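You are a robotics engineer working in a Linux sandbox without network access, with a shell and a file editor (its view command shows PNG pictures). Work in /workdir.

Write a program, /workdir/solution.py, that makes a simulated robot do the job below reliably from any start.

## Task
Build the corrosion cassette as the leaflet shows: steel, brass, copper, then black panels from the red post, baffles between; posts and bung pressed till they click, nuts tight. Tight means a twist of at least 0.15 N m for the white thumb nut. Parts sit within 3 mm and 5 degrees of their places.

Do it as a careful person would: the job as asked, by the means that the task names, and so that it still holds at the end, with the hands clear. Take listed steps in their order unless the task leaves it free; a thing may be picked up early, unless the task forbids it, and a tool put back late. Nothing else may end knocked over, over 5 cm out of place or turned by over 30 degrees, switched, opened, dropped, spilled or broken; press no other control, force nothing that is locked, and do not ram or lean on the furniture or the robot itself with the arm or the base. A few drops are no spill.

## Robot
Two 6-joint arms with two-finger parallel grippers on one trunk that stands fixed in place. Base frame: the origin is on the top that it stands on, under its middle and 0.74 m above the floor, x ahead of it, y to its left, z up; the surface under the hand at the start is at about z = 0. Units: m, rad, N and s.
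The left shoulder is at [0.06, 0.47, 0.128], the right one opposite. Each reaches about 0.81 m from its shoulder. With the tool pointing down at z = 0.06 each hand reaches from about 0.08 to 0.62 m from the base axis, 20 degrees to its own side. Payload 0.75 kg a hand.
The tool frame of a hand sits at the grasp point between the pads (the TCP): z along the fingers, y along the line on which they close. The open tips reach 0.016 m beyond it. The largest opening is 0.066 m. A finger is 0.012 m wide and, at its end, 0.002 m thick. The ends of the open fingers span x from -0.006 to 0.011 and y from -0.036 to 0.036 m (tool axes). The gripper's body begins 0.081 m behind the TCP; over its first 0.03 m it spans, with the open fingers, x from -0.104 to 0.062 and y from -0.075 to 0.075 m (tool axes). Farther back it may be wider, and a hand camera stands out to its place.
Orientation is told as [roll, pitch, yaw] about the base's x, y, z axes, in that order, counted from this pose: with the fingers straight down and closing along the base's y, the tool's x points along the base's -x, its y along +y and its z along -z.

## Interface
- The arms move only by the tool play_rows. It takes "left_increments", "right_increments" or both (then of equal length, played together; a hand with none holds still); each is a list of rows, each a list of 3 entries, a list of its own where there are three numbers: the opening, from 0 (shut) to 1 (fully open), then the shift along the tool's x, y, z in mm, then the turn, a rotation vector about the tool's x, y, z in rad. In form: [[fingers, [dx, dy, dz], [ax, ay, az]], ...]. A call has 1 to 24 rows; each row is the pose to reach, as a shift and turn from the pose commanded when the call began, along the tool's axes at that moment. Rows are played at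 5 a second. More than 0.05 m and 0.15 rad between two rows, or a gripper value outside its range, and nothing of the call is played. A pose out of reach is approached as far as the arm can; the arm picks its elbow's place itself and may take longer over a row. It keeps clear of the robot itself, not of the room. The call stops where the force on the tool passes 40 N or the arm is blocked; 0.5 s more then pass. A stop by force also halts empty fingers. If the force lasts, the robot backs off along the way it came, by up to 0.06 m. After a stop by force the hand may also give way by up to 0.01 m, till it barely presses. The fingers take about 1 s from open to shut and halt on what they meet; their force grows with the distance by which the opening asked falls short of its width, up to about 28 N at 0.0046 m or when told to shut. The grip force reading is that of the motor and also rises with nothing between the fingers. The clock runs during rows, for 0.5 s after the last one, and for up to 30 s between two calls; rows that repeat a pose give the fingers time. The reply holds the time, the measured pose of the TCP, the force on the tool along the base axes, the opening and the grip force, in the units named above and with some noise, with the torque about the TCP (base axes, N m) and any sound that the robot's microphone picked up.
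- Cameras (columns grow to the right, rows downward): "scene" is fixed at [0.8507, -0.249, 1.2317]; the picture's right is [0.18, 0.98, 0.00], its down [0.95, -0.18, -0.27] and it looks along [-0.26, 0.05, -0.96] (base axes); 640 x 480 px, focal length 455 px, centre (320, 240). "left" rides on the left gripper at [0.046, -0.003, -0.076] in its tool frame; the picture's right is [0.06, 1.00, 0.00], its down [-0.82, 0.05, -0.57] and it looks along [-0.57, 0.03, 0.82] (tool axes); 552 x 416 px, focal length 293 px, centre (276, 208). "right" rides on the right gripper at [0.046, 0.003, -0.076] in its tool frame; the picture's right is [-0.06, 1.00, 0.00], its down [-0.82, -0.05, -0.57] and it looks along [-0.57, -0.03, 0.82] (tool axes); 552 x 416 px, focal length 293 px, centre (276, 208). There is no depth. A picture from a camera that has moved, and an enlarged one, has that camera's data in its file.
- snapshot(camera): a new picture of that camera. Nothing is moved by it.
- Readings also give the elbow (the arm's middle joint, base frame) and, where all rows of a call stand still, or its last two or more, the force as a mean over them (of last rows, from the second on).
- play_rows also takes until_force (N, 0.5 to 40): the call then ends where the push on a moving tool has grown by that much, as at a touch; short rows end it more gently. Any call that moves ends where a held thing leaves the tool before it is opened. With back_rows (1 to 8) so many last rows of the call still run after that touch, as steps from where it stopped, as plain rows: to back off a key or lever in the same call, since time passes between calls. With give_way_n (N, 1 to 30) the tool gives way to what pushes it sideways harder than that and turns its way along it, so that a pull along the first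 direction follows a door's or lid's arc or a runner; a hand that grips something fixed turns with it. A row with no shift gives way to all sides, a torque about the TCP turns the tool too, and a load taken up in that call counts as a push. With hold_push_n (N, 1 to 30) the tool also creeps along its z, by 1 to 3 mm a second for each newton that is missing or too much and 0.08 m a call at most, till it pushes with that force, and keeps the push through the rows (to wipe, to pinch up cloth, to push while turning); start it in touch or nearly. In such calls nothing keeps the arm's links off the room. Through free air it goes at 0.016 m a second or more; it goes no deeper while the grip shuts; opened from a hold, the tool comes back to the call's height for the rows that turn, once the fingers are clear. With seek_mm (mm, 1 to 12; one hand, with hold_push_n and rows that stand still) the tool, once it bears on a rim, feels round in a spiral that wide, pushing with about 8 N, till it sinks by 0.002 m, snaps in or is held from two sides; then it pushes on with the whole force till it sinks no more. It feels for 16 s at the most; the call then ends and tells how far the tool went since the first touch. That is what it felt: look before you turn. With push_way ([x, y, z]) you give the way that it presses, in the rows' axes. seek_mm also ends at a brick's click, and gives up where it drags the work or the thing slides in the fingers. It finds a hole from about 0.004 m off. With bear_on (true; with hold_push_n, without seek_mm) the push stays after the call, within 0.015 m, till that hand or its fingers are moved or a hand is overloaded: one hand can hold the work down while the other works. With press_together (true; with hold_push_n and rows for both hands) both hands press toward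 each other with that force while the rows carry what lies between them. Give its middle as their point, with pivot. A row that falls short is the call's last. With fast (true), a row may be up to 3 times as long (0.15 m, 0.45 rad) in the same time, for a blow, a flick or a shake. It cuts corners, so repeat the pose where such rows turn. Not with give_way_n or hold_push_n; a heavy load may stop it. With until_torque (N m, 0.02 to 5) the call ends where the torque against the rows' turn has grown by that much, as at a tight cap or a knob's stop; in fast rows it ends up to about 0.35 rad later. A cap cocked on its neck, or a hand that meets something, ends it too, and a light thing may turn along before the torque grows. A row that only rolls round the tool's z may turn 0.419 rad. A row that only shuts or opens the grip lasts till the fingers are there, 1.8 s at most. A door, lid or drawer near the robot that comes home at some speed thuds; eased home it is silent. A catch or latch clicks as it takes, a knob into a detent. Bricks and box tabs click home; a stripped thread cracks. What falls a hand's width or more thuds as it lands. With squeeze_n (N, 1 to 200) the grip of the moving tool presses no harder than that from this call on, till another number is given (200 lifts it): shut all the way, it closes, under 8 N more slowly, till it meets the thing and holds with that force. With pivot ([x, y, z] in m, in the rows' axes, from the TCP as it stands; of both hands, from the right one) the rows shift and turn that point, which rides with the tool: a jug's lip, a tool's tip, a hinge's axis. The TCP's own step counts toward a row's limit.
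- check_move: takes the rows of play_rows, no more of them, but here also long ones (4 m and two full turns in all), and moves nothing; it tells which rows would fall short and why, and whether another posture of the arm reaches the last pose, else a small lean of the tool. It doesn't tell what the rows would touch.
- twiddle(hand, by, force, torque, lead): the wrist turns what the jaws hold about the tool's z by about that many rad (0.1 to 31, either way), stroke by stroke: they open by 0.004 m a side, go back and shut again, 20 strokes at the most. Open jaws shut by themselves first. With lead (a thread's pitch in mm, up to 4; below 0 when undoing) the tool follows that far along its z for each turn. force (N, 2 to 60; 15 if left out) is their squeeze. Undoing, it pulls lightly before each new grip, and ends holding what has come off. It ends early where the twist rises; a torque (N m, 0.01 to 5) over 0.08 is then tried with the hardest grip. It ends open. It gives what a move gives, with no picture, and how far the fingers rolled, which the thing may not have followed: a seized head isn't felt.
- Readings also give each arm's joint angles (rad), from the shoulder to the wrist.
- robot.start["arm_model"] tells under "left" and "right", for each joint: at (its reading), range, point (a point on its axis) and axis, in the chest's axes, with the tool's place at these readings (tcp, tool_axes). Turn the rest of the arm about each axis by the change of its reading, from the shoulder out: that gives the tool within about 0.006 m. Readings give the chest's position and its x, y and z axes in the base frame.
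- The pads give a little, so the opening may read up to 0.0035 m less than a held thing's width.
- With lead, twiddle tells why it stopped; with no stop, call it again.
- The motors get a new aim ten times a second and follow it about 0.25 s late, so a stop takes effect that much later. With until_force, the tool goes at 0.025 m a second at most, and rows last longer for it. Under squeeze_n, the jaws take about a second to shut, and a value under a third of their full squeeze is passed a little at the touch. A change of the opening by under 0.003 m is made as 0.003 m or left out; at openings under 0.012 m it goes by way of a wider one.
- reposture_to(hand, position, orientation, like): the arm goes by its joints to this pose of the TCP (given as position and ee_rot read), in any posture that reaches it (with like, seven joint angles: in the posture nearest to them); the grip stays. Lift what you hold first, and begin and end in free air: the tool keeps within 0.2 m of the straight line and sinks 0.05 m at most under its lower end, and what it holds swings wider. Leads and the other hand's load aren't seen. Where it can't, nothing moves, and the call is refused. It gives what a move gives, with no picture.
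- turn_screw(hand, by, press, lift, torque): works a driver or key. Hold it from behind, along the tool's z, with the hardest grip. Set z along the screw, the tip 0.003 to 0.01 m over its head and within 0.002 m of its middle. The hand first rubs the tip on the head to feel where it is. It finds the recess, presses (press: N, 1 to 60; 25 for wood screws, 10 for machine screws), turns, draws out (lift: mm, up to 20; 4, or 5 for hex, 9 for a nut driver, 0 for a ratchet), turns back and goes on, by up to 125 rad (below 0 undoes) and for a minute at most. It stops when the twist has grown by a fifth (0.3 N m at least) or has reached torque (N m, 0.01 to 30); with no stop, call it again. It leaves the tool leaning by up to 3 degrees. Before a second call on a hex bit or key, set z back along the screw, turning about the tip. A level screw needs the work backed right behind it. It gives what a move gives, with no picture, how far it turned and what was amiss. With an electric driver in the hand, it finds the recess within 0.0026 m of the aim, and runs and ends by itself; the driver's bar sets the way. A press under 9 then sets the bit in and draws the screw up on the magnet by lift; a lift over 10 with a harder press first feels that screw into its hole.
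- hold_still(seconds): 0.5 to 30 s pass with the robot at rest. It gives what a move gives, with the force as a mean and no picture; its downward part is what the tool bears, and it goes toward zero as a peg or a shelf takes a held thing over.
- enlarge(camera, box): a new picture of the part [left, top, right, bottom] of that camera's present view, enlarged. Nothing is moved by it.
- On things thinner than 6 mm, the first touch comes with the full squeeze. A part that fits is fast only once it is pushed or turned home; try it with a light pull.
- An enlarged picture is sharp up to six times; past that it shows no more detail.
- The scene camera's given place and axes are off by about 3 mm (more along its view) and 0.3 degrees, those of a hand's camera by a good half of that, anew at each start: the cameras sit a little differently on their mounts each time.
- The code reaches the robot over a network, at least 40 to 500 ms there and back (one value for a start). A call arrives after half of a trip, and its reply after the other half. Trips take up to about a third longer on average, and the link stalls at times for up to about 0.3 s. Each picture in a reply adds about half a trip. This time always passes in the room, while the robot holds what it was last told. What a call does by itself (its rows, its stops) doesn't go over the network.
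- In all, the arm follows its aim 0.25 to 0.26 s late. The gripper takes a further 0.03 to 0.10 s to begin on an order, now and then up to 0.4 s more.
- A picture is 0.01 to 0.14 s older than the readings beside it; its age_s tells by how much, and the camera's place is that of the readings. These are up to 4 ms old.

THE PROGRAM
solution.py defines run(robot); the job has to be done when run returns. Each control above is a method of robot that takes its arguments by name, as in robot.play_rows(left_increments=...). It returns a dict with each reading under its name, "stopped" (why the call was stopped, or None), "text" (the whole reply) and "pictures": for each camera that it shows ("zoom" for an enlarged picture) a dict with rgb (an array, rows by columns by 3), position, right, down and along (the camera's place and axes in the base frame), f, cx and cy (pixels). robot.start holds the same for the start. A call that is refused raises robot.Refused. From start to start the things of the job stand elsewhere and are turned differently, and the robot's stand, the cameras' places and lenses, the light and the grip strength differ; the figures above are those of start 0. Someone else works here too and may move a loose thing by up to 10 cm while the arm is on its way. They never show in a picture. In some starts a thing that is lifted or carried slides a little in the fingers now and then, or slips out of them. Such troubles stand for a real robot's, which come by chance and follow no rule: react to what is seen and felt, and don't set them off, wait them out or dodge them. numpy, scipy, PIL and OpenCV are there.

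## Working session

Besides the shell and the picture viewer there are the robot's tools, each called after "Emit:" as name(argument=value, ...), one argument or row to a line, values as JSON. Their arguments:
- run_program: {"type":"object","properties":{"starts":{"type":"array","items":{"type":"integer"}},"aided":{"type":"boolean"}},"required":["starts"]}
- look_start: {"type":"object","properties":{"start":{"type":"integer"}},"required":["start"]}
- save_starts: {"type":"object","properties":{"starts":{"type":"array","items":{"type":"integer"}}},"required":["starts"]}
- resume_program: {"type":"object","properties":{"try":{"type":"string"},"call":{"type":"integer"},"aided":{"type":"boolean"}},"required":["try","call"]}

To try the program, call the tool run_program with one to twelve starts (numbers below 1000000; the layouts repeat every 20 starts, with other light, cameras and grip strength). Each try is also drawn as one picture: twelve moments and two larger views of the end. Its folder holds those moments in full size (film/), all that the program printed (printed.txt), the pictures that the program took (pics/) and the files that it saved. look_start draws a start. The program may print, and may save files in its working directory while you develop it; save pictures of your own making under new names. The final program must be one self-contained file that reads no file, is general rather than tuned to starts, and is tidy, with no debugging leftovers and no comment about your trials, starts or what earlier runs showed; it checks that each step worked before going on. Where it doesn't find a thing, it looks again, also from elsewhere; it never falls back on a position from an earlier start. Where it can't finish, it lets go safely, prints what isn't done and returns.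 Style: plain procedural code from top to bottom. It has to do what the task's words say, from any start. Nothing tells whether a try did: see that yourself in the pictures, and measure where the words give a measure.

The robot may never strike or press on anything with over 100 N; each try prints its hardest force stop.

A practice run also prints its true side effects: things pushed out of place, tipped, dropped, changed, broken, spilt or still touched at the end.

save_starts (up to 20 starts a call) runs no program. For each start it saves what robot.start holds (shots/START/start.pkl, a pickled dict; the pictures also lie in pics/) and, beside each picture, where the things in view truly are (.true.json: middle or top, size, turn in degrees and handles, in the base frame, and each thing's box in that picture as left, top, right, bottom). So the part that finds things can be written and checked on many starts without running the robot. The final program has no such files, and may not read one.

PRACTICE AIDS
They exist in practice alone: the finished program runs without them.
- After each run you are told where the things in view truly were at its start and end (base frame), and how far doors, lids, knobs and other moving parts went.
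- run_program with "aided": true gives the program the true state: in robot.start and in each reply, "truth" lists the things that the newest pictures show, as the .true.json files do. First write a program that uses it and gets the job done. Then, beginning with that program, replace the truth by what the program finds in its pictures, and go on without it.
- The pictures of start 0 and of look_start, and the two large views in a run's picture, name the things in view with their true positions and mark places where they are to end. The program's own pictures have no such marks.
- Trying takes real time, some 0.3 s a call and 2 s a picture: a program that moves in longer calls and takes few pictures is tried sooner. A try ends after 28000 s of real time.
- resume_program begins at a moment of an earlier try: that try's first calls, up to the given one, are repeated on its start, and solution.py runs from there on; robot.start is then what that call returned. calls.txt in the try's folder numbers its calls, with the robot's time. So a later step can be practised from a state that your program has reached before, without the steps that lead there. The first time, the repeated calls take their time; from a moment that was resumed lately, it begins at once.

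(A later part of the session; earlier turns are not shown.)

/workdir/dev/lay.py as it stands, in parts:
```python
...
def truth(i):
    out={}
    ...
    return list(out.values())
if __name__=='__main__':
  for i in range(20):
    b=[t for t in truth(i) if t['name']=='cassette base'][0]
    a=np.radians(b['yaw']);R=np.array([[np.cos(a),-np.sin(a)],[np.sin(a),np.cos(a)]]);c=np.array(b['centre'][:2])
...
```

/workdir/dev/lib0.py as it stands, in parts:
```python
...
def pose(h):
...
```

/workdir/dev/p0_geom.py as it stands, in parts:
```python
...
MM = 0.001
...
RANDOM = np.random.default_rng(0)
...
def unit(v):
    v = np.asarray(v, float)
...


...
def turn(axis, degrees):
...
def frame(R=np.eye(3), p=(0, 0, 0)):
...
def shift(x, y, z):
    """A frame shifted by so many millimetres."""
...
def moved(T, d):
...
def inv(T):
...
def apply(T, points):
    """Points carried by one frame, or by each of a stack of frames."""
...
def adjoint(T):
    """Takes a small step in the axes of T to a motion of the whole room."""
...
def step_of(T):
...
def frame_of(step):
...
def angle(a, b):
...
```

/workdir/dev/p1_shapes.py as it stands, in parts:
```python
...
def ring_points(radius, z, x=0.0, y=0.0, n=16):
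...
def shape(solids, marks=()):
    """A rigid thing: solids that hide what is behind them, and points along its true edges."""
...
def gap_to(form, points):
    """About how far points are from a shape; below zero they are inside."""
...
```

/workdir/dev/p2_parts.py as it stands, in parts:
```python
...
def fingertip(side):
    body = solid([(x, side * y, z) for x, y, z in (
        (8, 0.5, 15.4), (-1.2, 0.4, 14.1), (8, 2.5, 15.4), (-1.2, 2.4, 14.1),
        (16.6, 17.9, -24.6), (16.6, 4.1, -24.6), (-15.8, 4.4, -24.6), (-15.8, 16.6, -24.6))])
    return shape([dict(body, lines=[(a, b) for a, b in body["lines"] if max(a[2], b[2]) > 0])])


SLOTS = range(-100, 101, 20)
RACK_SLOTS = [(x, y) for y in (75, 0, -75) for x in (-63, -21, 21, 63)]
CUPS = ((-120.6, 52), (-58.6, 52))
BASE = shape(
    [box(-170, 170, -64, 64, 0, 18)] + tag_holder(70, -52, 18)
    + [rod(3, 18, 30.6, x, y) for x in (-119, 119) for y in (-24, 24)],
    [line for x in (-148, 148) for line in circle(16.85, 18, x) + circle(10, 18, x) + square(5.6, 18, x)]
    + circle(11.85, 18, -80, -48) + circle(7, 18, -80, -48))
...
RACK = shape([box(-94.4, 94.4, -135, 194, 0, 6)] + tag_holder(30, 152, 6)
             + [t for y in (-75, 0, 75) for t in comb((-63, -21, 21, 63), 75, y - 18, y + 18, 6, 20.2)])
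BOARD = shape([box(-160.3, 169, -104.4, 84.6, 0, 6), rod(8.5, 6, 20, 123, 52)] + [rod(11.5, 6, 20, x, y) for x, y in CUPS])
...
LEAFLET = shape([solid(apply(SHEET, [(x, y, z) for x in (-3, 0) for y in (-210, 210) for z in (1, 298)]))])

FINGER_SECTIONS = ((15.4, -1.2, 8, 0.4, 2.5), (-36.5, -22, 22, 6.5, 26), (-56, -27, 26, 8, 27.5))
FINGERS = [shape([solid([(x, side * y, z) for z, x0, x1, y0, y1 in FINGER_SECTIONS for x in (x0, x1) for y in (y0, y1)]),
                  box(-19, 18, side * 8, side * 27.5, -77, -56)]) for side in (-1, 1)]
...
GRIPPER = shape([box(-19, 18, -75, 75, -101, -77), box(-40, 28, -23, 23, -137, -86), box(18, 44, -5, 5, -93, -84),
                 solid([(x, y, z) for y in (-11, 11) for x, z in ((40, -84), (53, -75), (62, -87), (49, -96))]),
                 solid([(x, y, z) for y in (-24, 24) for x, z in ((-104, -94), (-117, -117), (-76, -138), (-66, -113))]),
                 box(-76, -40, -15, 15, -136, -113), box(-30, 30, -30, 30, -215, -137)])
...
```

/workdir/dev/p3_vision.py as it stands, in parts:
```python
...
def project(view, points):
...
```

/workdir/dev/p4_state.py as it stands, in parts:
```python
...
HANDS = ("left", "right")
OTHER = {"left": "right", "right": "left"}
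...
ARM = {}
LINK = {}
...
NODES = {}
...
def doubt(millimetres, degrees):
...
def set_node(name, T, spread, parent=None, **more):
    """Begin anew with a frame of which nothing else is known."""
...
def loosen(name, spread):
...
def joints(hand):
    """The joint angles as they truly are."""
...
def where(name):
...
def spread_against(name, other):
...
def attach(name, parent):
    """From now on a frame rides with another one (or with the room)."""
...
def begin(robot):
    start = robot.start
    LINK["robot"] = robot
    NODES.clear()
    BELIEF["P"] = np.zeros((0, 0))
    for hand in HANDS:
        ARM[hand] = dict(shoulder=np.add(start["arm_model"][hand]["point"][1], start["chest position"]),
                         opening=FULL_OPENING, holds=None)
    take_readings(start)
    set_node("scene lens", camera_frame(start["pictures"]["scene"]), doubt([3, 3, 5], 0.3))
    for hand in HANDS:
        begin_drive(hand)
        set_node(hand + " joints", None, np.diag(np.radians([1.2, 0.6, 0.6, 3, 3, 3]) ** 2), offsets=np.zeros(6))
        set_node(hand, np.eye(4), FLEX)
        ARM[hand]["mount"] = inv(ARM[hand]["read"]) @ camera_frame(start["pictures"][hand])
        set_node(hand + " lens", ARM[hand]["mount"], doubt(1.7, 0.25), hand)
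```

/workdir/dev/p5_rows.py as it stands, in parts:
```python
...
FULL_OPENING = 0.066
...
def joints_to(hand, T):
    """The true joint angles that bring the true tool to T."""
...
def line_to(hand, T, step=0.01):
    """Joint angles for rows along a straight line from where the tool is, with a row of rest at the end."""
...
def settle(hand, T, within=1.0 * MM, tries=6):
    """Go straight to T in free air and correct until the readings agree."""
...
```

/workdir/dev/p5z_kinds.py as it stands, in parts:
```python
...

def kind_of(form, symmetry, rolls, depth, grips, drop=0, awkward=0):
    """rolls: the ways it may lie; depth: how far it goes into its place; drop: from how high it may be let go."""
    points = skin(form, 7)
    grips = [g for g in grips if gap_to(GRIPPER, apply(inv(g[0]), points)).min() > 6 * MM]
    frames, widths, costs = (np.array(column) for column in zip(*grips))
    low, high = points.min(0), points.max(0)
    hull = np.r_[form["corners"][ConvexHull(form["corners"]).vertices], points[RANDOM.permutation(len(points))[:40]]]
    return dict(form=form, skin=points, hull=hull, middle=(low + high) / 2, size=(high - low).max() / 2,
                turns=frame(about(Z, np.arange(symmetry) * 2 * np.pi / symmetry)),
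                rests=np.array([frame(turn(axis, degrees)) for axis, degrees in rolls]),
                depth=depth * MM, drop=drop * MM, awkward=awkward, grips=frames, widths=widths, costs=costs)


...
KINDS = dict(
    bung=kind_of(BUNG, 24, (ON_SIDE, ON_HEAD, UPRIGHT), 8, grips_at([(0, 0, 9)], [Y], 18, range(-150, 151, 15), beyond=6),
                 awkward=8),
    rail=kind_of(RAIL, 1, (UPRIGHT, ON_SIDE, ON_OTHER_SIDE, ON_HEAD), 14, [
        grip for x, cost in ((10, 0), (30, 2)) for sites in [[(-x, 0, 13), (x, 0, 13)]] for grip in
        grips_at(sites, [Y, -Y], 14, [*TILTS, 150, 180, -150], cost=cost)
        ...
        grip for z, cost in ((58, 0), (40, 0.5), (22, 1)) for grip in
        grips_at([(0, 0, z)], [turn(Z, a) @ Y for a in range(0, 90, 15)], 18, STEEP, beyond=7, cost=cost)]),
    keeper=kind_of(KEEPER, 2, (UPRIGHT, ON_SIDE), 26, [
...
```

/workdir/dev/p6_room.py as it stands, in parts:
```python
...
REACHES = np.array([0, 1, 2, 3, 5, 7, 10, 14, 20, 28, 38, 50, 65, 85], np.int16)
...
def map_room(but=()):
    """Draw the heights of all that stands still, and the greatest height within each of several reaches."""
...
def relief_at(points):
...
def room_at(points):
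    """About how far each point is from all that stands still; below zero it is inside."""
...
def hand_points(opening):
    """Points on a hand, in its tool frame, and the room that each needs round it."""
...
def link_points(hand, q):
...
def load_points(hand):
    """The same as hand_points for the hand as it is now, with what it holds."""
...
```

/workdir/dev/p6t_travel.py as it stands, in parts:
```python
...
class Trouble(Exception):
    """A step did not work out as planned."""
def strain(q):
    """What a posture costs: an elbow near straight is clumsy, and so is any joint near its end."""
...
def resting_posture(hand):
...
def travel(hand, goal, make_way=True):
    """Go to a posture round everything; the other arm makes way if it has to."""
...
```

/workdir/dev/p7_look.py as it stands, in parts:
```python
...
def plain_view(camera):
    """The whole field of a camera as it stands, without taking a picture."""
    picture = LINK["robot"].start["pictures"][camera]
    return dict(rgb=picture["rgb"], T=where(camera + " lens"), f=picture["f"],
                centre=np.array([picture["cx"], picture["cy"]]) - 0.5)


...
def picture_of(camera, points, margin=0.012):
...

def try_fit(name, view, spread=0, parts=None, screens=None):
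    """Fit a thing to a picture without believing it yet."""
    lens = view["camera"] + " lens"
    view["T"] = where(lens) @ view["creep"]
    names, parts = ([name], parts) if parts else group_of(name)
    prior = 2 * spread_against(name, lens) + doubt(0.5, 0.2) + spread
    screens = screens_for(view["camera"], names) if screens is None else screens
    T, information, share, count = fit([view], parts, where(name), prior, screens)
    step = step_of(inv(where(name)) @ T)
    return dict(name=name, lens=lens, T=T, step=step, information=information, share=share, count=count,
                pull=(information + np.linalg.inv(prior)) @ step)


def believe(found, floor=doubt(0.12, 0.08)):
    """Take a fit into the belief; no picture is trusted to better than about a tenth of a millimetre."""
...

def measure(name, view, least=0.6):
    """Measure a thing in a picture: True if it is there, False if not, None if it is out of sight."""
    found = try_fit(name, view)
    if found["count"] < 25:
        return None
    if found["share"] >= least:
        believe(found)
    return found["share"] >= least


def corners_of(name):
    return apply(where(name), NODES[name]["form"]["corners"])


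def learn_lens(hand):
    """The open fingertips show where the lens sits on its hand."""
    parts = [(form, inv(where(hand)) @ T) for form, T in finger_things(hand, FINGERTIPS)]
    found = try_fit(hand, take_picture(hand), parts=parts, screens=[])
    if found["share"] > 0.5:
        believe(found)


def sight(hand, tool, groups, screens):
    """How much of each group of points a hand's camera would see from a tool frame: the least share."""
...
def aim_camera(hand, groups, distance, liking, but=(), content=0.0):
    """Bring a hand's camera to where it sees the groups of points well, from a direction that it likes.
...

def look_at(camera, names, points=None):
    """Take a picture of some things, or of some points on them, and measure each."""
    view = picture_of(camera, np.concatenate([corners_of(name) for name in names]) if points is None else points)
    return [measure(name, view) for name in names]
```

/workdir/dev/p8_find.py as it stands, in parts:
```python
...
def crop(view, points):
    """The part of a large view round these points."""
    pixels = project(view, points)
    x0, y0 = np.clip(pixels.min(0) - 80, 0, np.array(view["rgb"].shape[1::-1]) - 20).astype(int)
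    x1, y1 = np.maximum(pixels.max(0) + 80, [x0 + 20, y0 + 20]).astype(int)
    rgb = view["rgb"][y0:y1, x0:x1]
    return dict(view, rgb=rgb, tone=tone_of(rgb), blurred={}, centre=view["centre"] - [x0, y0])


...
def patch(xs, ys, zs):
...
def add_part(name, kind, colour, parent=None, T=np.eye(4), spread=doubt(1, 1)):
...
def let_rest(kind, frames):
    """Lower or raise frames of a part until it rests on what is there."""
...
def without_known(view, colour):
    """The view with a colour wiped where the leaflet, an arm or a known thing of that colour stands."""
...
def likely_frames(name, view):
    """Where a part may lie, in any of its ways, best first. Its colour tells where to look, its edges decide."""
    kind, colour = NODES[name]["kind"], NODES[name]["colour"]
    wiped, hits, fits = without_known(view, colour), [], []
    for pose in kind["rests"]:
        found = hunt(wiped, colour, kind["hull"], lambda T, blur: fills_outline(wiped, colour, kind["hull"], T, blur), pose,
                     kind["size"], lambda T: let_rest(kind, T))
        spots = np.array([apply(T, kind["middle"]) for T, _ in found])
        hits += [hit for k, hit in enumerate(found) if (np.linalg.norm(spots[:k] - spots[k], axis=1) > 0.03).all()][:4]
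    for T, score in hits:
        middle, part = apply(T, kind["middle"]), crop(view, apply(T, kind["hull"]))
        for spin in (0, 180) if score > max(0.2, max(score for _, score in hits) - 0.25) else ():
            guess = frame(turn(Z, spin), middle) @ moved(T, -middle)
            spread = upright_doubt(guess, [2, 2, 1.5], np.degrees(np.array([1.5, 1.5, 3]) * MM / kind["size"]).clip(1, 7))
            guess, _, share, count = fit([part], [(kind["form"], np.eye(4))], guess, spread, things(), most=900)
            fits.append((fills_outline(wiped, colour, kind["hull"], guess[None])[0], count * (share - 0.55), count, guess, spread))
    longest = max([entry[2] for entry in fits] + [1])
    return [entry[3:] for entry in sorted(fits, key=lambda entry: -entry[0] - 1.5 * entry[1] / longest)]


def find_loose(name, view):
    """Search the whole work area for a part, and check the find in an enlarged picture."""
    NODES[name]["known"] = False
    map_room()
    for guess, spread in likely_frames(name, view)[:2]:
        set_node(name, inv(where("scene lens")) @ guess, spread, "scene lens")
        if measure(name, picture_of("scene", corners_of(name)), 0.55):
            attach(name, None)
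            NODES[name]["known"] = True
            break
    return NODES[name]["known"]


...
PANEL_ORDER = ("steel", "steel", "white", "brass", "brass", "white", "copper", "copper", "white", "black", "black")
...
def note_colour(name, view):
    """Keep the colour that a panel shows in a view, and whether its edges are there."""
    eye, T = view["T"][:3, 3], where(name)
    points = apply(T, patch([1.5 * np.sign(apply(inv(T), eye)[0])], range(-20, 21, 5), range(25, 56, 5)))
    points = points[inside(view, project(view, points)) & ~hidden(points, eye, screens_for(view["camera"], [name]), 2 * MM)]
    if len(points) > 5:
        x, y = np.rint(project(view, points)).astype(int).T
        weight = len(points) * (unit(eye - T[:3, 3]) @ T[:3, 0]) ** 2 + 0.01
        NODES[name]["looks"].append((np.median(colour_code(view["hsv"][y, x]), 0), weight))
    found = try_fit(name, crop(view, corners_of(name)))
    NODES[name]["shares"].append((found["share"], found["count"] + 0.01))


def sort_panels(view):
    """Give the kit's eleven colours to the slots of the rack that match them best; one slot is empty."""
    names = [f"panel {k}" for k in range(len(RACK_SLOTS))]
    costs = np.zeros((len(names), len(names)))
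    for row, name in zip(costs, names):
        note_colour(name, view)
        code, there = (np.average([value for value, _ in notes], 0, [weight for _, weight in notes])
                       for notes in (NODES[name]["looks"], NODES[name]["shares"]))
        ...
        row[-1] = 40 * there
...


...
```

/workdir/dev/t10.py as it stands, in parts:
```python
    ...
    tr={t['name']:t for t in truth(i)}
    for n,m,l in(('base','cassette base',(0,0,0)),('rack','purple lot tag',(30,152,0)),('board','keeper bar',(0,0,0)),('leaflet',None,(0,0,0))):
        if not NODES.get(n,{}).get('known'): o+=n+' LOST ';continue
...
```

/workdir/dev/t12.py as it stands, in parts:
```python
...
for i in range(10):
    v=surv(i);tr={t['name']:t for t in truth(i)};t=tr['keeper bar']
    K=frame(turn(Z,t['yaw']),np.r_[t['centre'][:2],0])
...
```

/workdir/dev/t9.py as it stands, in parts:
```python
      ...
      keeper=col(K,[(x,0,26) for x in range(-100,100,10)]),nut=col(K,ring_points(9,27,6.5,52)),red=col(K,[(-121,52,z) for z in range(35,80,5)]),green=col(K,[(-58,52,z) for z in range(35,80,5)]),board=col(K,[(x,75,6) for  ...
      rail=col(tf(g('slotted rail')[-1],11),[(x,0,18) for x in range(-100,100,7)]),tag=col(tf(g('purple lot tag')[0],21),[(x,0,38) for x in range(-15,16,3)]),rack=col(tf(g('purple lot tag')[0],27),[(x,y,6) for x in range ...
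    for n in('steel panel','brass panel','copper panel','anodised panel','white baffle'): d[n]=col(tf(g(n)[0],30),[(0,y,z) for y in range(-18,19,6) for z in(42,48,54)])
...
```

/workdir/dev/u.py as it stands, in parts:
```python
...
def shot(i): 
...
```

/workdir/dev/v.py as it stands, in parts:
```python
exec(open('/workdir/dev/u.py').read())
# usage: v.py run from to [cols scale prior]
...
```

View /workdir/pics/a.png

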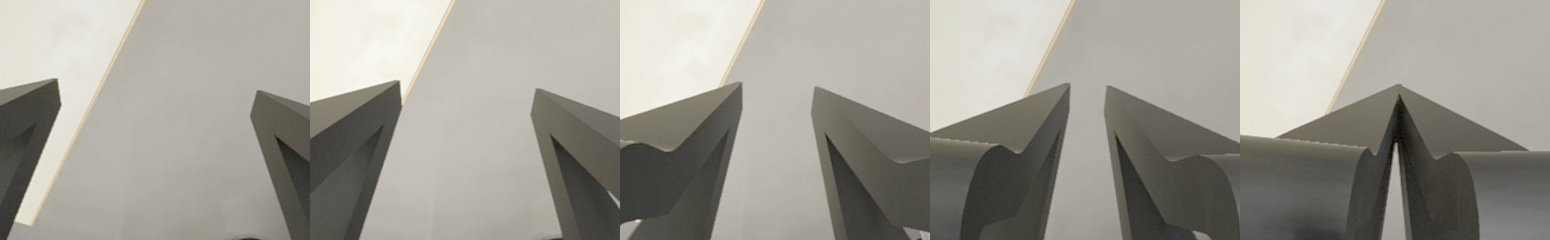

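```bash
cd /workdir/dev; python3 - <<'EOF'
s=open('p2_parts.py').read()
s=s.replace('''        (8, 0.5, 15.4), (-1.2, 0.4, 14.1), (8, 2.5, 15.4), (-1.2, 2.4, 14.1),
        (16.6, 17.9, -24.6), (16.6, 4.1, -24.6), (-15.8, 4.4, -24.6), (-15.8, 16.6, -24.6))])''','''        (7.5, 0.05, 16.6), (-1.7, 0, 15.3), (7.5, 2.05, 16.6), (-1.7, 2, 15.3),
        (16.1, 17.45, -23.4), (16.1, 3.65, -23.4), (-16.3, 3.95, -23.4), (-16.3, 16.15, -23.4))])''')
s=s.replace("FINGER_SECTIONS = ((15.4, -1.2, 8, 0.4, 2.5), (-36.5, -22, 22, 6.5, 26), (-56, -27, 26, 8, 27.5))","FINGER_SECTIONS = ((16, -1.7, 7.5, 0, 2.1), (-35.5, -22.5, 21.5, 6, 25.5), (-56, -27, 26, 8, 27))")
open('p2_parts.py','w').write(s)

s=open('p7_look.py').read()
s=s.replace('''    picture = LINK["robot"].start["pictures"][camera]
''','''    picture = LINK["first pictures"][camera]
''')
s=s.replace('''def try_fit(name, view, spread=0, parts=None, screens=None):
    """Fit a thing to a picture without believing it yet."""
    lens = view["camera"] + " lens"
    view["T"] = where(lens) @ view["creep"]
''','''def refresh(view):
    """Give a view the place of its camera as it is now believed to be."""
    view["T"] = where(view["camera"] + " lens") @ view["creep"]
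    return view


def try_fit(name, view, spread=0, parts=None, screens=None):
    """Fit a thing to a picture without believing it yet."""
    lens = refresh(view)["camera"] + " lens"
''')
a=s.index('def measure');b=s.index('def corners_of')
s=s[:a]+'''def measure(name, view, least=0.7, stray=None):
    """Measure a thing in a picture: True if it is there, False if not, None if it is out of sight.

    If it fits badly where it should be, it is looked for as far off as it may have strayed."""
    found = try_fit(name, view)
    if found["count"] < 25:
        return None
    for size in (0.1, 1) if stray is not None else ():
        if found["share"] < 0.85:
            farther = try_fit(name, view, size * stray)
            if farther["count"] > 0.5 * found["count"] and farther["share"] > max(least, found["share"]) + 0.07:
                loosen(name, size * stray)
                found = farther
    if found["share"] >= least:
        believe(found)
    return found["share"] >= least


'''+s[b:]
a=s.index('def look_at')
s=s[:a].rstrip()+'\n'
s=s.replace('if found["share"] > 0.5:','if found["share"] > 0.75:')
open('p7_look.py','w').write(s)

s=open('p4_state.py').read()
s=s.replace('''    LINK["robot"] = robot
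''','''    LINK.update({"robot": robot, "first pictures": start["pictures"]})
''')
open('p4_state.py','w').write(s)

s=open('p8_find.py').read()
s=s.replace('''    pixels = project(view, points)
    x0, y0 = np.clip''','''    pixels = project(refresh(view), points)
    x0, y0 = np.clip''')
s=s.replace("wiped, hits, fits = without_known(view, colour), [], []","wiped, hits, fits = without_known(refresh(view), colour), [], []")
s=s.replace('''    eye, T = view["T"][:3, 3], where(name)
''','''    eye, T = refresh(view)["T"][:3, 3], where(name)
''')
s=s.replace('''picture_of("scene", corners_of(name)), 0.55):''','''picture_of("scene", corners_of(name)), 0.6, doubt(8, 3)):''')
open('p8_find.py','w').write(s)

s=open('p5z_kinds.py').read()
s=s.replace('def kind_of(form, symmetry, rolls, depth, grips, drop=0, awkward=0):','def kind_of(form, symmetry, rolls, depth, grips, drop=0, steady=0):')
s=s.replace('''    """rolls: the ways it may lie; depth: how far it goes into its place; drop: from how high it may be let go."""''','''    """A kind of part. It may lie in any of the rolls and can be set down in the first few, as many as are steady.

    It goes into its place by depth, and may be let go short of that by drop."""''')
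s=s.replace("awkward=awkward","steady=steady").replace("awkward=8),\n    rail","steady=2),\n    rail").replace("awkward=8),\n    tag","steady=3),\n    tag")
s=s.replace("for a in range(0, 90, 15)]","for a in (0, 30, 60)]")
open('p5z_kinds.py','w').write(s)
EOF
cat > p9a_plan.py <<'EOF'


# ---------------------------------------------------------------- planning: which hand, which grip, and what lies between

STANDOFF = shift(0, 0, -45)
GAPE, SLACK = 13 * MM, 6 * MM
HANDOVER, STAGING = 3.0, 4.0


def crowding(room):
    return np.where(room < -1.5 * MM, np.inf, np.interp(room / MM, [-1.5, 0, 2, 4, 7, 12], [10, 5, 2.5, 1.2, 0.4, 0]))


def tool_costs(hand, tools, openings):
    """What it costs to work at tool frames, with the fingers open so wide, coming from behind and leaving upward."""
    q = joints_to(hand, tools)
    costs, openings = strain(q), np.broadcast_to(openings, q.shape[:-1])
    good = np.isfinite(costs)
    for near in (moved(tools[good], 0.04 * Z), tools[good] @ STANDOFF):
        costs[good] += 0.3 * strain(joints_to(hand, near))
    flat = costs.reshape(-1)
    for opening in np.unique(openings):
        points, needs = hand_points(opening)
        chosen = np.flatnonzero(np.isfinite(costs) & (openings == opening))
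        for some in np.array_split(chosen, len(chosen) // 500 + 1):
            room = (room_at(apply(tools.reshape(-1, 4, 4)[some], points)) - needs).min(-1, initial=1)
            links = room_at(link_points(hand, q.reshape(-1, 6)[some])).min(-1, initial=1) - 0.045
            flat[some] += crowding(np.minimum(room, links))
    return costs


def spot_costs(hand, kind, spots, grips, openings):
    """The same for a part at each spot, turned in each of its like ways and held in each grip."""
    return tool_costs(hand, spots[:, None, None] @ kind["turns"][:, None] @ grips, openings)


def pair_costs(kind, grips, widths):
    """What it costs the other hand to take over from each of the grips, by each like turn and grip of its own."""
    pairs = inv(grips)[:, None, None] @ kind["turns"][:, None] @ kind["grips"]
    apart = np.degrees(np.arccos(pairs[..., 2, 2].clip(-1, 1)))
    costs = np.where((apart > 44) & (apart < 151), np.abs(apart - 90) / 60 + 8 * (kind["size"] < 0.02), np.inf)
    for width in np.unique(kind["widths"]):
        points, needs = (column[::2] for column in hand_points(width + GAPE))
        for k, own in enumerate(widths):
            chosen = np.isfinite(costs[k]) & (kind["widths"] == width)
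            taker = apply(pairs[k][chosen], points)
            folded = np.abs(taker[..., 1:2]) * Y + taker * [1, 0, 1]
            gaps = [gap_to(GRIPPER, taker) - 6 * MM] + [gap_to(FINGERS[1], folded - o / 2 * Y) for o in (own, own + GAPE)]
            costs[k][chosen] += crowding((np.min(gaps, 0) - needs).min(-1, initial=1) - 2 * MM)
    return costs + HANDOVER


def free_spots(kind):
    """Flat, empty places that both arms come near, with the part set down on them in each steady way."""
    points = np.array([(x, y, 0) for x in np.arange(0.24, 0.66, 0.01) for y in np.arange(-0.4, 0.4, 0.01)])
    relief = relief_at(points)
    around = relief_at(points[:, None] + ring_points(0.026, 0))[..., 0]
    points[:, 2] = relief[:, 0] * MM
    flat = (relief[:, REACHES == 28][:, 0] <= relief[:, 0] + 1) & (around.min(1) >= relief[:, 0] - 1) & (relief[:, 0] < 22)
    far = np.max([np.linalg.norm(points - ARM[hand]["shoulder"], axis=1) for hand in HANDS], 0)
    chosen = []
    for k in np.argsort(far + 0.0004 * (relief[:, -3:] - relief[:, :1]).mean(1)):
        if flat[k] and len(chosen) < 10 and all(np.linalg.norm(points[k] - other) > 0.055 for other in chosen):
            chosen.append(points[k])
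    poses = [frame(turn(Z, yaw)) @ pose for pose in kind["rests"][:kind["steady"]]
             for yaw in (range(0, 360, 20) if abs(pose[2, 2]) < 0.5 else [0])]
    poses = [moved(T, -apply(T, kind["middle"]) * [1, 1, 0] - apply(T, kind["hull"])[:, 2].min() * Z) for T in poses]
    return np.array([moved(T, point) for point in chosen for T in poses]).reshape(-1, 4, 4)


def prospects(name, goal, handing, staging):
    """For each hand and grip, the least that is left to pay until the part is in its place."""
    kind = NODES[name]["kind"]
    goal = moved(where("base") @ goal, kind["drop"] * Z)
    left = {hand: spot_costs(hand, kind, goal[None], kind["grips"], kind["widths"] + SLACK).min((0, 1)) + kind["costs"]
            for hand in HANDS}
    spots = free_spots(kind) if staging and kind["steady"] else np.zeros((0, 4, 4))
    at_spots = {hand: spot_costs(hand, kind, spots, kind["grips"], kind["widths"] + GAPE).min(1) for hand in HANDS}
    if handing and "pairs" not in kind:
        kind["pairs"] = pair_costs(kind, kind["grips"], kind["widths"]).min(1)
    for _ in range(3):
        from_spots = np.min([(at_spots[hand] + left[hand]).min(1) for hand in HANDS], 0) + STAGING
        for hand in HANDS:
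            onward = (at_spots[hand] + from_spots[:, None]).min(0, initial=np.inf)
            if handing:
                onward = np.minimum(onward, (kind["pairs"] + left[OTHER[hand]]).min(1))
            left[hand] = np.minimum(left[hand], onward + kind["costs"])
    return dict(left=left, goal=goal, spots=spots, from_spots=from_spots)


def least(costs):
    """The least of the costs and where it stands."""
    if not costs.size:
        return np.inf, None
    return costs.min(), np.unravel_index(costs.argmin(), costs.shape)


def best_take(name, plan):
    """The cost, hand, grip and width with which to take up a part."""
    kind, options = NODES[name]["kind"], []
    for hand in HANDS:
        costs = spot_costs(hand, kind, where(name)[None], kind["grips"], kind["widths"] + GAPE)[0] + plan["left"][hand]
        cost, (t, g) = least(costs + RANDOM.uniform(0, 0.01 + NODES[name].get("misses", 0), costs.shape))
        options.append((cost, hand, kind["turns"][t] @ kind["grips"][g], kind["widths"][g]))
    return min(options, key=lambda option: option[0])


def best_next(name, plan, handing):
    """The cost of going on with a held part, what to do with it next, and where or with which grip."""
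    node = NODES[name]
    kind, hand, grip, width = node["kind"], node["parent"], inv(node["T"])[None], node["width"]
    cost, (_, t, _) = least(spot_costs(hand, kind, plan["goal"][None], grip, width + SLACK))
    options = [(cost, "insert", kind["turns"][t])]
    cost, at = least(spot_costs(hand, kind, plan["spots"], grip, width + GAPE)[..., 0] + plan["from_spots"][:, None])
    if at:
        options.append((cost, "set down", plan["spots"][at[0]] @ kind["turns"][at[1]]))
    if handing:
        costs = pair_costs(kind, grip, [width])[0] + plan["left"][OTHER[hand]]
        order = [np.unravel_index(k, costs.shape) for k in np.argsort(costs, None)[:6] if np.isfinite(costs.flat[k])]
        options.append((costs.min(), "hand over", [(kind["turns"][t] @ kind["grips"][g], kind["widths"][g]) for t, g in order]))
    return min(options, key=lambda option: option[0])


def meeting(name, grip):
    """Joint angles for the hand that holds a part, at which the other hand can take it in this grip."""
    giver, count = NODES[name]["parent"], 6000
    taker, pair = OTHER[giver], NODES[name]["T"] @ grip
    places = RANDOM.uniform([0.3, -0.25, 0.1], [0.58, 0.25, 0.3], (count, 3))
    tools = frame(Rotation.from_quat(RANDOM.normal(size=(count, 4))).as_matrix(), places)
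    q = {giver: joints_to(giver, tools), taker: joints_to(taker, tools @ pair)}
    costs = strain(q[giver]) + strain(q[taker]) + 0.3 * strain(joints_to(taker, tools @ pair @ STANDOFF))
    costs += 0.3 * strain(joints_to(giver, tools @ STANDOFF)) + 12 * places[:, 2] + 0.01 * relief_at(places)[:, -4]
    costs += 0.3 * (np.abs(q[giver][:, 3]) + np.abs(q[taker][:, 3]))
    for k in np.argsort(costs)[:150]:
        links = {hand: link_points(hand, q[hand][k]) for hand in HANDS}
        bodies = {giver: apply(tools[k], load_points(giver)[0]), taker: apply(tools[k] @ pair, hand_points(0.03)[0])}
        apart = min(cKDTree(links[hand]).query(np.r_[links[OTHER[hand]], bodies[OTHER[hand]]])[0].min() for hand in HANDS)
        room = min(min(room_at(bodies[hand]).min(), room_at(links[hand]).min() - 0.04) for hand in HANDS)
        if np.isfinite(costs[k]) and apart > 0.1 and room > 0.027:
            return q[giver][k]
    return None
EOF
cat > p9b_handle.py <<'EOF'


# ---------------------------------------------------------------- handling parts

class Lost(Trouble):
    """A part is not where it was thought to be."""


def in_tool_axes(name, millimetres, degrees):
    """A doubt about a held part that is given at the pads, along the tool's axes."""
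    carry = adjoint(inv(NODES[name]["T"]) @ shift(3, 0, 12))
    return carry @ doubt(np.array(millimetres), np.array(degrees)) @ carry.T


def hold(hand, name, grip, width):
    """Note a part as held. The pads centre it and square it; along them it stays as it was met."""
    met = step_of(inv(where(hand)) @ where(name) @ grip) * [1, 0, 1, 0, 1, 0]
    for arm in ARM.values():
        arm["holds"] = None if arm["holds"] == name else arm["holds"]
    set_node(name, frame_of(met) @ inv(grip), np.zeros((6, 6)), hand, width=width, known=True)
    loosen(name, in_tool_axes(name, [1.2, 0.5, 1.2], [2.5, 2.5, 1.5]))
    ARM[hand]["holds"] = name


def let_go(hand, parent, spread):
    name = ARM[hand]["holds"]
    set_fingers(hand, NODES[name]["width"] + SLACK)
    ARM[hand]["holds"] = None
    attach(name, parent)
    loosen(name, spread)


def back_off(hand):
    play(hand, line_to(hand, where(hand) @ STANDOFF), free=False)


def look(camera, names, points, stray=None):
    """Take a picture of some points and measure some things in it; tells whether the last of them is there."""
    view = picture_of(camera, points)
    for name in names[:-1]:
        measure(name, view, stray=doubt(6, 2))
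    return measure(names[-1], view, stray=stray)


def close_in(hand, name, grip, width, supports):
    """Come up to a part, look at it, put the fingers round it and shut them."""
    ARM[hand]["opening"] = min(FULL_OPENING, width + 36 * MM)
    travel(hand, joints_to(hand, where(name) @ grip @ STANDOFF), NODES[name]["parent"] not in HANDS)
    points = corners_of(name)
    points = np.r_[points, apply(where(name) @ grip, patch((-30, 30), (-30, 30), [15]))]
    if not look(hand, supports + [name], points, doubt(12, 12)):
        raise Lost(name)
    ARM[hand]["opening"] = min(FULL_OPENING, width + GAPE)
    settle(hand, where(name) @ grip @ shift(0, 0, -28), 2 * MM)
    settle(hand, where(name) @ grip, 1.0 * MM, 4)
    set_fingers(hand, 0)
    say('shut', hand, name, width * 1e3, ARM[hand]["width"] * 1e3, LINK["reply"][hand + "_grasp_force"], step_of(inv(where(hand)) @ where(name) @ grip)[:3] * 1e3)
    if not max(width - 4.5 * MM, 0.1 * MM) < ARM[hand]["width"] < width + 2.5 * MM:
        set_fingers(hand, width + GAPE)
        back_off(hand)
        raise Lost(name)


def take(hand, name, grip, width):
    """Take up a part and lift it clear."""
    map_room()
    close_in(hand, name, grip, width, ["base", "board", "rack"])
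    hold(hand, name, grip, width)
    play(hand, line_to(hand, moved(where(hand), 0.035 * Z), 6 * MM), free=False)
    map_room()
    check_hold(name)


def check_hold(name):
    """Make sure that a part is still in its hand, and see how it sits there."""
    hand = NODES[name]["parent"]
    if ARM[hand]["width"] < max(NODES[name]["width"] - 4.5 * MM, 0.1 * MM):
        raise Lost(name)
    return look(hand, [name], corners_of(name), in_tool_axes(name, [8, 1, 8], [4, 15, 2]))


def hand_over(name, grips):
    """Pass a part to the other hand, in the first of the grips for which the arms can meet."""
    giver = NODES[name]["parent"]
    taker = OTHER[giver]
    for grip, width in grips:
        posture = meeting(name, grip)
        if posture is not None:
            break
    else:
        raise Trouble("the hands cannot meet")
    travel(giver, posture)
    loosen(name, in_tool_axes(name, [1, 0.2, 1], [1, 2, 0.5]))
    check_hold(name)
    close_in(taker, name, grip, width, [])
    set_fingers(giver, NODES[name]["width"] + GAPE)
    hold(taker, name, grip, width)
    back_off(giver)
    check_hold(name)


def tool_for(name, T):
    """The tool frame that brings a held part to T."""
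    return T @ inv(NODES[name]["T"])


def set_down(name, spot):
    """Put a part down for a while."""
    hand = NODES[name]["parent"]
    travel(hand, joints_to(hand, tool_for(name, moved(spot, 0.03 * Z))))
    check_hold(name)
    settle(hand, tool_for(name, moved(spot, 6 * MM * Z)), 2 * MM)
    play(hand, line_to(hand, tool_for(name, moved(spot, -2 * MM * Z)), 3 * MM), free=False)
    let_go(hand, None, doubt(1.5, 4))
    set_fingers(hand, NODES[name]["width"] + 2 * GAPE)
    back_off(hand)
    map_room()
    if not look(hand, [name], corners_of(name), doubt(15, 25)):
        raise Lost(name)


def seat_points(name, goal):
    """Points on the lower end of a held part, and points round the mouth of its place."""
    kind = NODES[name]["kind"]
    low = kind["skin"][kind["skin"][:, 2] < kind["skin"][:, 2].min() + 22 * MM]
    low = low[RANDOM.permutation(len(low))[:40]]
    mouth = apply(where("base") @ goal, low * [1, 1, 0] + (low[:, 2].min() + kind["depth"] + 2 * MM) * Z)
    return apply(where(name), low), mouth


def watch(name, goal):
    """See from both hands how a held part stands over its place."""
    hand = NODES[name]["parent"]
    groups = seat_points(name, goal)
    points = np.r_[corners_of(name), groups[1], apply(where("base") @ goal, patch((-35, 35), (-35, 35), [0]))]
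    stray = in_tool_axes(name, [8, 1, 8], [4, 15, 2])
    seen = [look(camera, ["base", name], points, stray) for camera in (OTHER[hand], hand)]
    if not any(seen):
        raise Lost(name)


def insert(name, goal):
    """Lower a held part into its place and let go of it."""
    hand, kind = NODES[name]["parent"], NODES[name]["kind"]
    other = OTHER[hand]

    def above(height):
        return tool_for(name, moved(where("base") @ goal, height * Z))

    travel(hand, joints_to(hand, above(kind["depth"] + 20 * MM)))
    loosen(name, in_tool_axes(name, [1, 0.2, 1], [1, 2, 0.5]))
    ARM[other]["opening"] = FULL_OPENING
    own = unit((where(hand + " lens")[:3, 3] - where(name)[:3, 3]) * [1, 1, 0])
    aim_camera(other, seat_points(name, goal), max(0.15, 1.8 * kind["size"]),
               lambda ways: 4 * np.abs(ways[:, 2] - 0.62) + 1.5 * (ways @ own) ** 2, [name], 4.0)
    watch(name, goal)
    for attempt in range(4):
        settle(hand, above(kind["depth"] + 5 * MM), 1.5 * MM)
        watch(name, goal)
        settle(hand, above(kind["depth"] + 3 * MM), 0.8 * MM)
        say('hover', step_of(inv(where("base") @ goal) @ where(name)) * 1e3, np.sqrt(np.diag(spread_against(name, "base"))) * 1e3)
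        for height in (kind["depth"] - 7 * MM, kind["drop"] - 1.5 * MM):
            play(hand, line_to(hand, above(height), 2.5 * MM), free=False)
            short = (inv(where("base") @ goal) @ where(name))[2, 3] - height
            say('down', height * 1e3, step_of(inv(where("base") @ goal) @ where(name)) * 1e3, LINK["reply"][hand + "_wrist_force"])
        loosen(name, in_tool_axes(name, [1, 0.3, 1], [2, 2, 1]))
        watch(name, goal)
        say('seen', step_of(inv(where("base") @ goal) @ where(name)) * 1e3)
        if (inv(where("base") @ goal) @ where(name))[2, 3] < max(kind["drop"] + 2 * MM, kind["depth"] - 5 * MM):
            break
        play(hand, line_to(hand, moved(where(hand), 8 * MM * Z), 4 * MM), free=False)
    let_go(hand, "base", doubt(1.5, 2))
    back_off(hand)
    points = corners_of(name)
    for camera in (other, hand):
        look(camera, ["base", name], points, doubt(8, 8))
    say('END', name, step_of(inv(where("base") @ goal) @ where(name)) * 1e3)
    set_node(name, goal, doubt(0.3, 0.5), "base", fast=kind is KINDS["rail"], done=True)


def bring(names, goal):
    """Bring one of these parts to a place on the base."""
    for _ in range(8):
        held = [name for name in names if NODES[name]["parent"] in HANDS]
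        names = held or names
        map_room(names if len(names) == 1 else ())
        for handing, staging, enough in ((False, False, 4.5), (True, False, 11), (True, True, np.inf)):
            plan = prospects(names[0], goal, handing, staging)
            options = []
            for name in names:
                map_room([name])
                options.append((best_next(name, plan, handing) if held else best_take(name, plan)) + (name,))
            option = min(options, key=lambda entry: entry[0])
            if option[0] < enough:
                break
        else:
            raise Trouble(f"no way to handle the {names[0]}")
        name = option[-1]
        say('PLAN', name, option[0], option[1])
        map_room()
        if not held:
            take(option[1], name, *option[2:4])
        elif option[1] == "hand over":
            hand_over(name, option[2])
        elif option[1] == "set down":
            set_down(name, option[2])
        else:
            return insert(name, goal @ option[2])


def steps():
    """The leaflet's steps in their order: the colour and kind of each part, and its place on the base."""
    return ([("orange", "bung", shift(-80, -48, 18)), ("blue", "rail", shift(0, -24, 18)),
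             ("blue", "rail", shift(0, 24, 18) @ frame(turn(Z, 180)))]
            + [(colour, "panel", shift(x, 0, 26)) for colour, x in zip(PANEL_ORDER, SLOTS)]
            + [("red", "post", shift(-148, 0, 18)), ("green", "post", shift(148, 0, 18)), ("grey", "keeper", shift(0, 0, 87))]
            + [("white", "nut", shift(x, 0, 99)) for x in (-148, 148)] + [("purple", "tag", shift(70, -52, 18))])


def do_step(colour, kind, goal):
    bring([name for name, node in NODES.items()
           if node.get("kind") is KINDS[kind] and node["colour"] == colour and not node.get("done")], goal)
EOF
cat > sim.py <<'EOF'
# dry run of the planning on a layout: perfect arms, no pictures
exec(open('/workdir/dev/u.py').read())
from lay import truth
import time,traceback
VERB=0
def say(*a):
    if VERB or a[0]=='PLAN': OUT.append(a)
def teleport(hand,path,free=True,**o):
    ARM[hand]['q']=np.array(path[-1]);ARM[hand]['width']=max(ARM[hand]['opening'],NODES[ARM[hand]['holds']]['width'] if ARM[hand]['holds'] else 0)
    if np.isnan(ARM[hand]['q']).any(): raise Exception('nan')
play=teleport
def set_fingers(hand,opening,**o):
    ARM[hand]['opening']=min(opening,FULL_OPENING);ARM[hand]['width']=ARM[hand]['opening'] if opening else WANT[0]
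_ci=close_in;WANT=[0]
def close_in(hand,name,grip,width,*a,**k):
    WANT[0]=width;_ci(hand,name,grip,width,*a,**k);OUT.append(('g',hand[0],round(angle(where(hand)[:3,2],-Z)),round(joints(hand)[2],2)))
_lg=let_go
def let_go(hand,*a,**k):
    OUT.append(('p',hand[0],round(angle(where(hand)[:3,2],-Z)),round(joints(hand)[2],2)));_lg(hand,*a,**k)
look=lambda *a,**k:True
def layout(i):
    shot(i);tr=truth(i);g=lambda n:[t for t in tr if t['name']==n]
    tf=lambda t:frame(turn(Z,t['yaw']),np.r_[t['centre'][:2],0])
    B=tf(g('cassette base')[0]);K=tf(g('keeper bar')[0]);K=K if K[0,0]>0 else K@frame(turn(Z,180));R=tf(g('purple lot tag')[0])@shift(-30,-152,0)
    for n,f,T in(('base',BASE,B),('rack',RACK,R),('board',BOARD,K),('leaflet',LEAFLET,frame(p=[B[0,3]-.16-.07*abs(B[0,0]),B[1,3]+.02,0]))): set_node(n,T,doubt(1,1),form=f,known=True)
    cols='white brass white - white black steel copper copper steel black brass'.split()
    for k,(x,y) in enumerate(RACK_SLOTS):
        if cols[k]!='-': add_part(f'panel {k}','panel',cols[k],'rack',shift(x,y,6))
    add_part('tag','tag','purple','rack',shift(30,152,6));add_part('keeper','keeper','grey','board',shift(0,0,14))
    for c,(x,y) in zip(('red','green'),CUPS): add_part(c+' post','post',c,'board',shift(x,y,20))
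    r=np.random.default_rng(i)
    for k,t in enumerate(g('slotted rail')):
        T=tf(t);T=T@frame(turn(Z,180));add_part(f'rail {k+1}','rail','blue','base',inv(B)@moved(T,(t['centre'][2]-.011)*Z));attach(f'rail {k+1}',None)
    add_part('nut 1','nut','white','board',shift(6.5,52,6))
    P=LOOSE.get(i,((r.uniform(.3,.62),K[1,3]+r.uniform(.11,.16)),(K[0,3]+.16,K[1,3]+r.uniform(-.1,-.05))))
    for n,p,pose in(('nut 2',P[0],np.eye(4)),('bung',P[1],frame(turn(Z,r.uniform(0,360))@turn(X,90)))):
        map_room();add_part(n,n.split()[0],'white' if 'nut' in n else 'orange','base',inv(B)@let_rest(KINDS[n.split()[0]],moved(pose,np.r_[p,0])[None])[0]);attach(n,None)
    for h in HANDS: ARM[h]['q']=resting_posture(h)
    map_room()
LOOSE={0:((.672,.262),(.700,.330)),1:((.519,.358),(.318,.329)),2:((.574,.076),(.612,-.103)),3:((.24,.293),(.622,.073)),4:((.642,.163),(.66,.264)),5:((.392,.519),(.658,.482)),6:((.621,.449),(.624,.268)),7:((.509,.474),(.626,.199)),8:((.451,.458),(.646,.066)),9:((.592,.476),(.431,.442))}
if __name__=='__main__':
  for i in map(int,sys.argv[1].split(',')):
    layout(i);t=time.time();line=f'L{i} '
    for k,st in enumerate(steps()):
        OUT=[]
        try: do_step(*st)
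        except Trouble as e:
            OUT.append(('X',e));n=[n for n in NODES if NODES[n].get('kind') is KINDS[st[1]] and NODES[n]['colour']==st[0] and not NODES[n].get('done')][0]
            set_node(n,st[2],doubt(.3,.3),'base',done=True)
            for h in HANDS: ARM[h].update(holds=None,q=resting_posture(h))
        c=[o[2] for o in OUT if o[0]=='PLAN'][:1]
        line+=f"{st[1][:3]}[{c[0] if c else np.inf:.0f}]"+''.join(f"{o[1].upper() if o[0]=='g' else '>'}{o[2]}" +(f"b{o[3]:.1f}"[0:4].replace('b0','b') if o[3]<.65 else '') if o[0] in 'gp' else f"!{o[1]}!" if o[0]=='X' else '' for o in OUT)+' '
    print(line,round(time.time()-t),'s',flush=True)
EOF
python3 sim.py 9
```

```text
L9 bun[24]L15>0R30>60 rai[10]L15R48>45 rai[3]L45>45 pan[0]R15>15 pan[2]R30>30 pan[2]R30>30 pan[3]R30>30 pan[3]R30>30 pan[9]R30>30b.6 pan[inf]!no way to handle the panel 7! pan[9]R30L34R38L18>30 pan[7]R15L49>45 pan[7]R30L39>45 pan[7]R30L53>45 pos[6]L60R55>30 pos[0]L15>15 kee[5]L45>45 nut[6]L0>0R30>30 nut[1]L15>15 tag[9]R30L30>30  48 s
```

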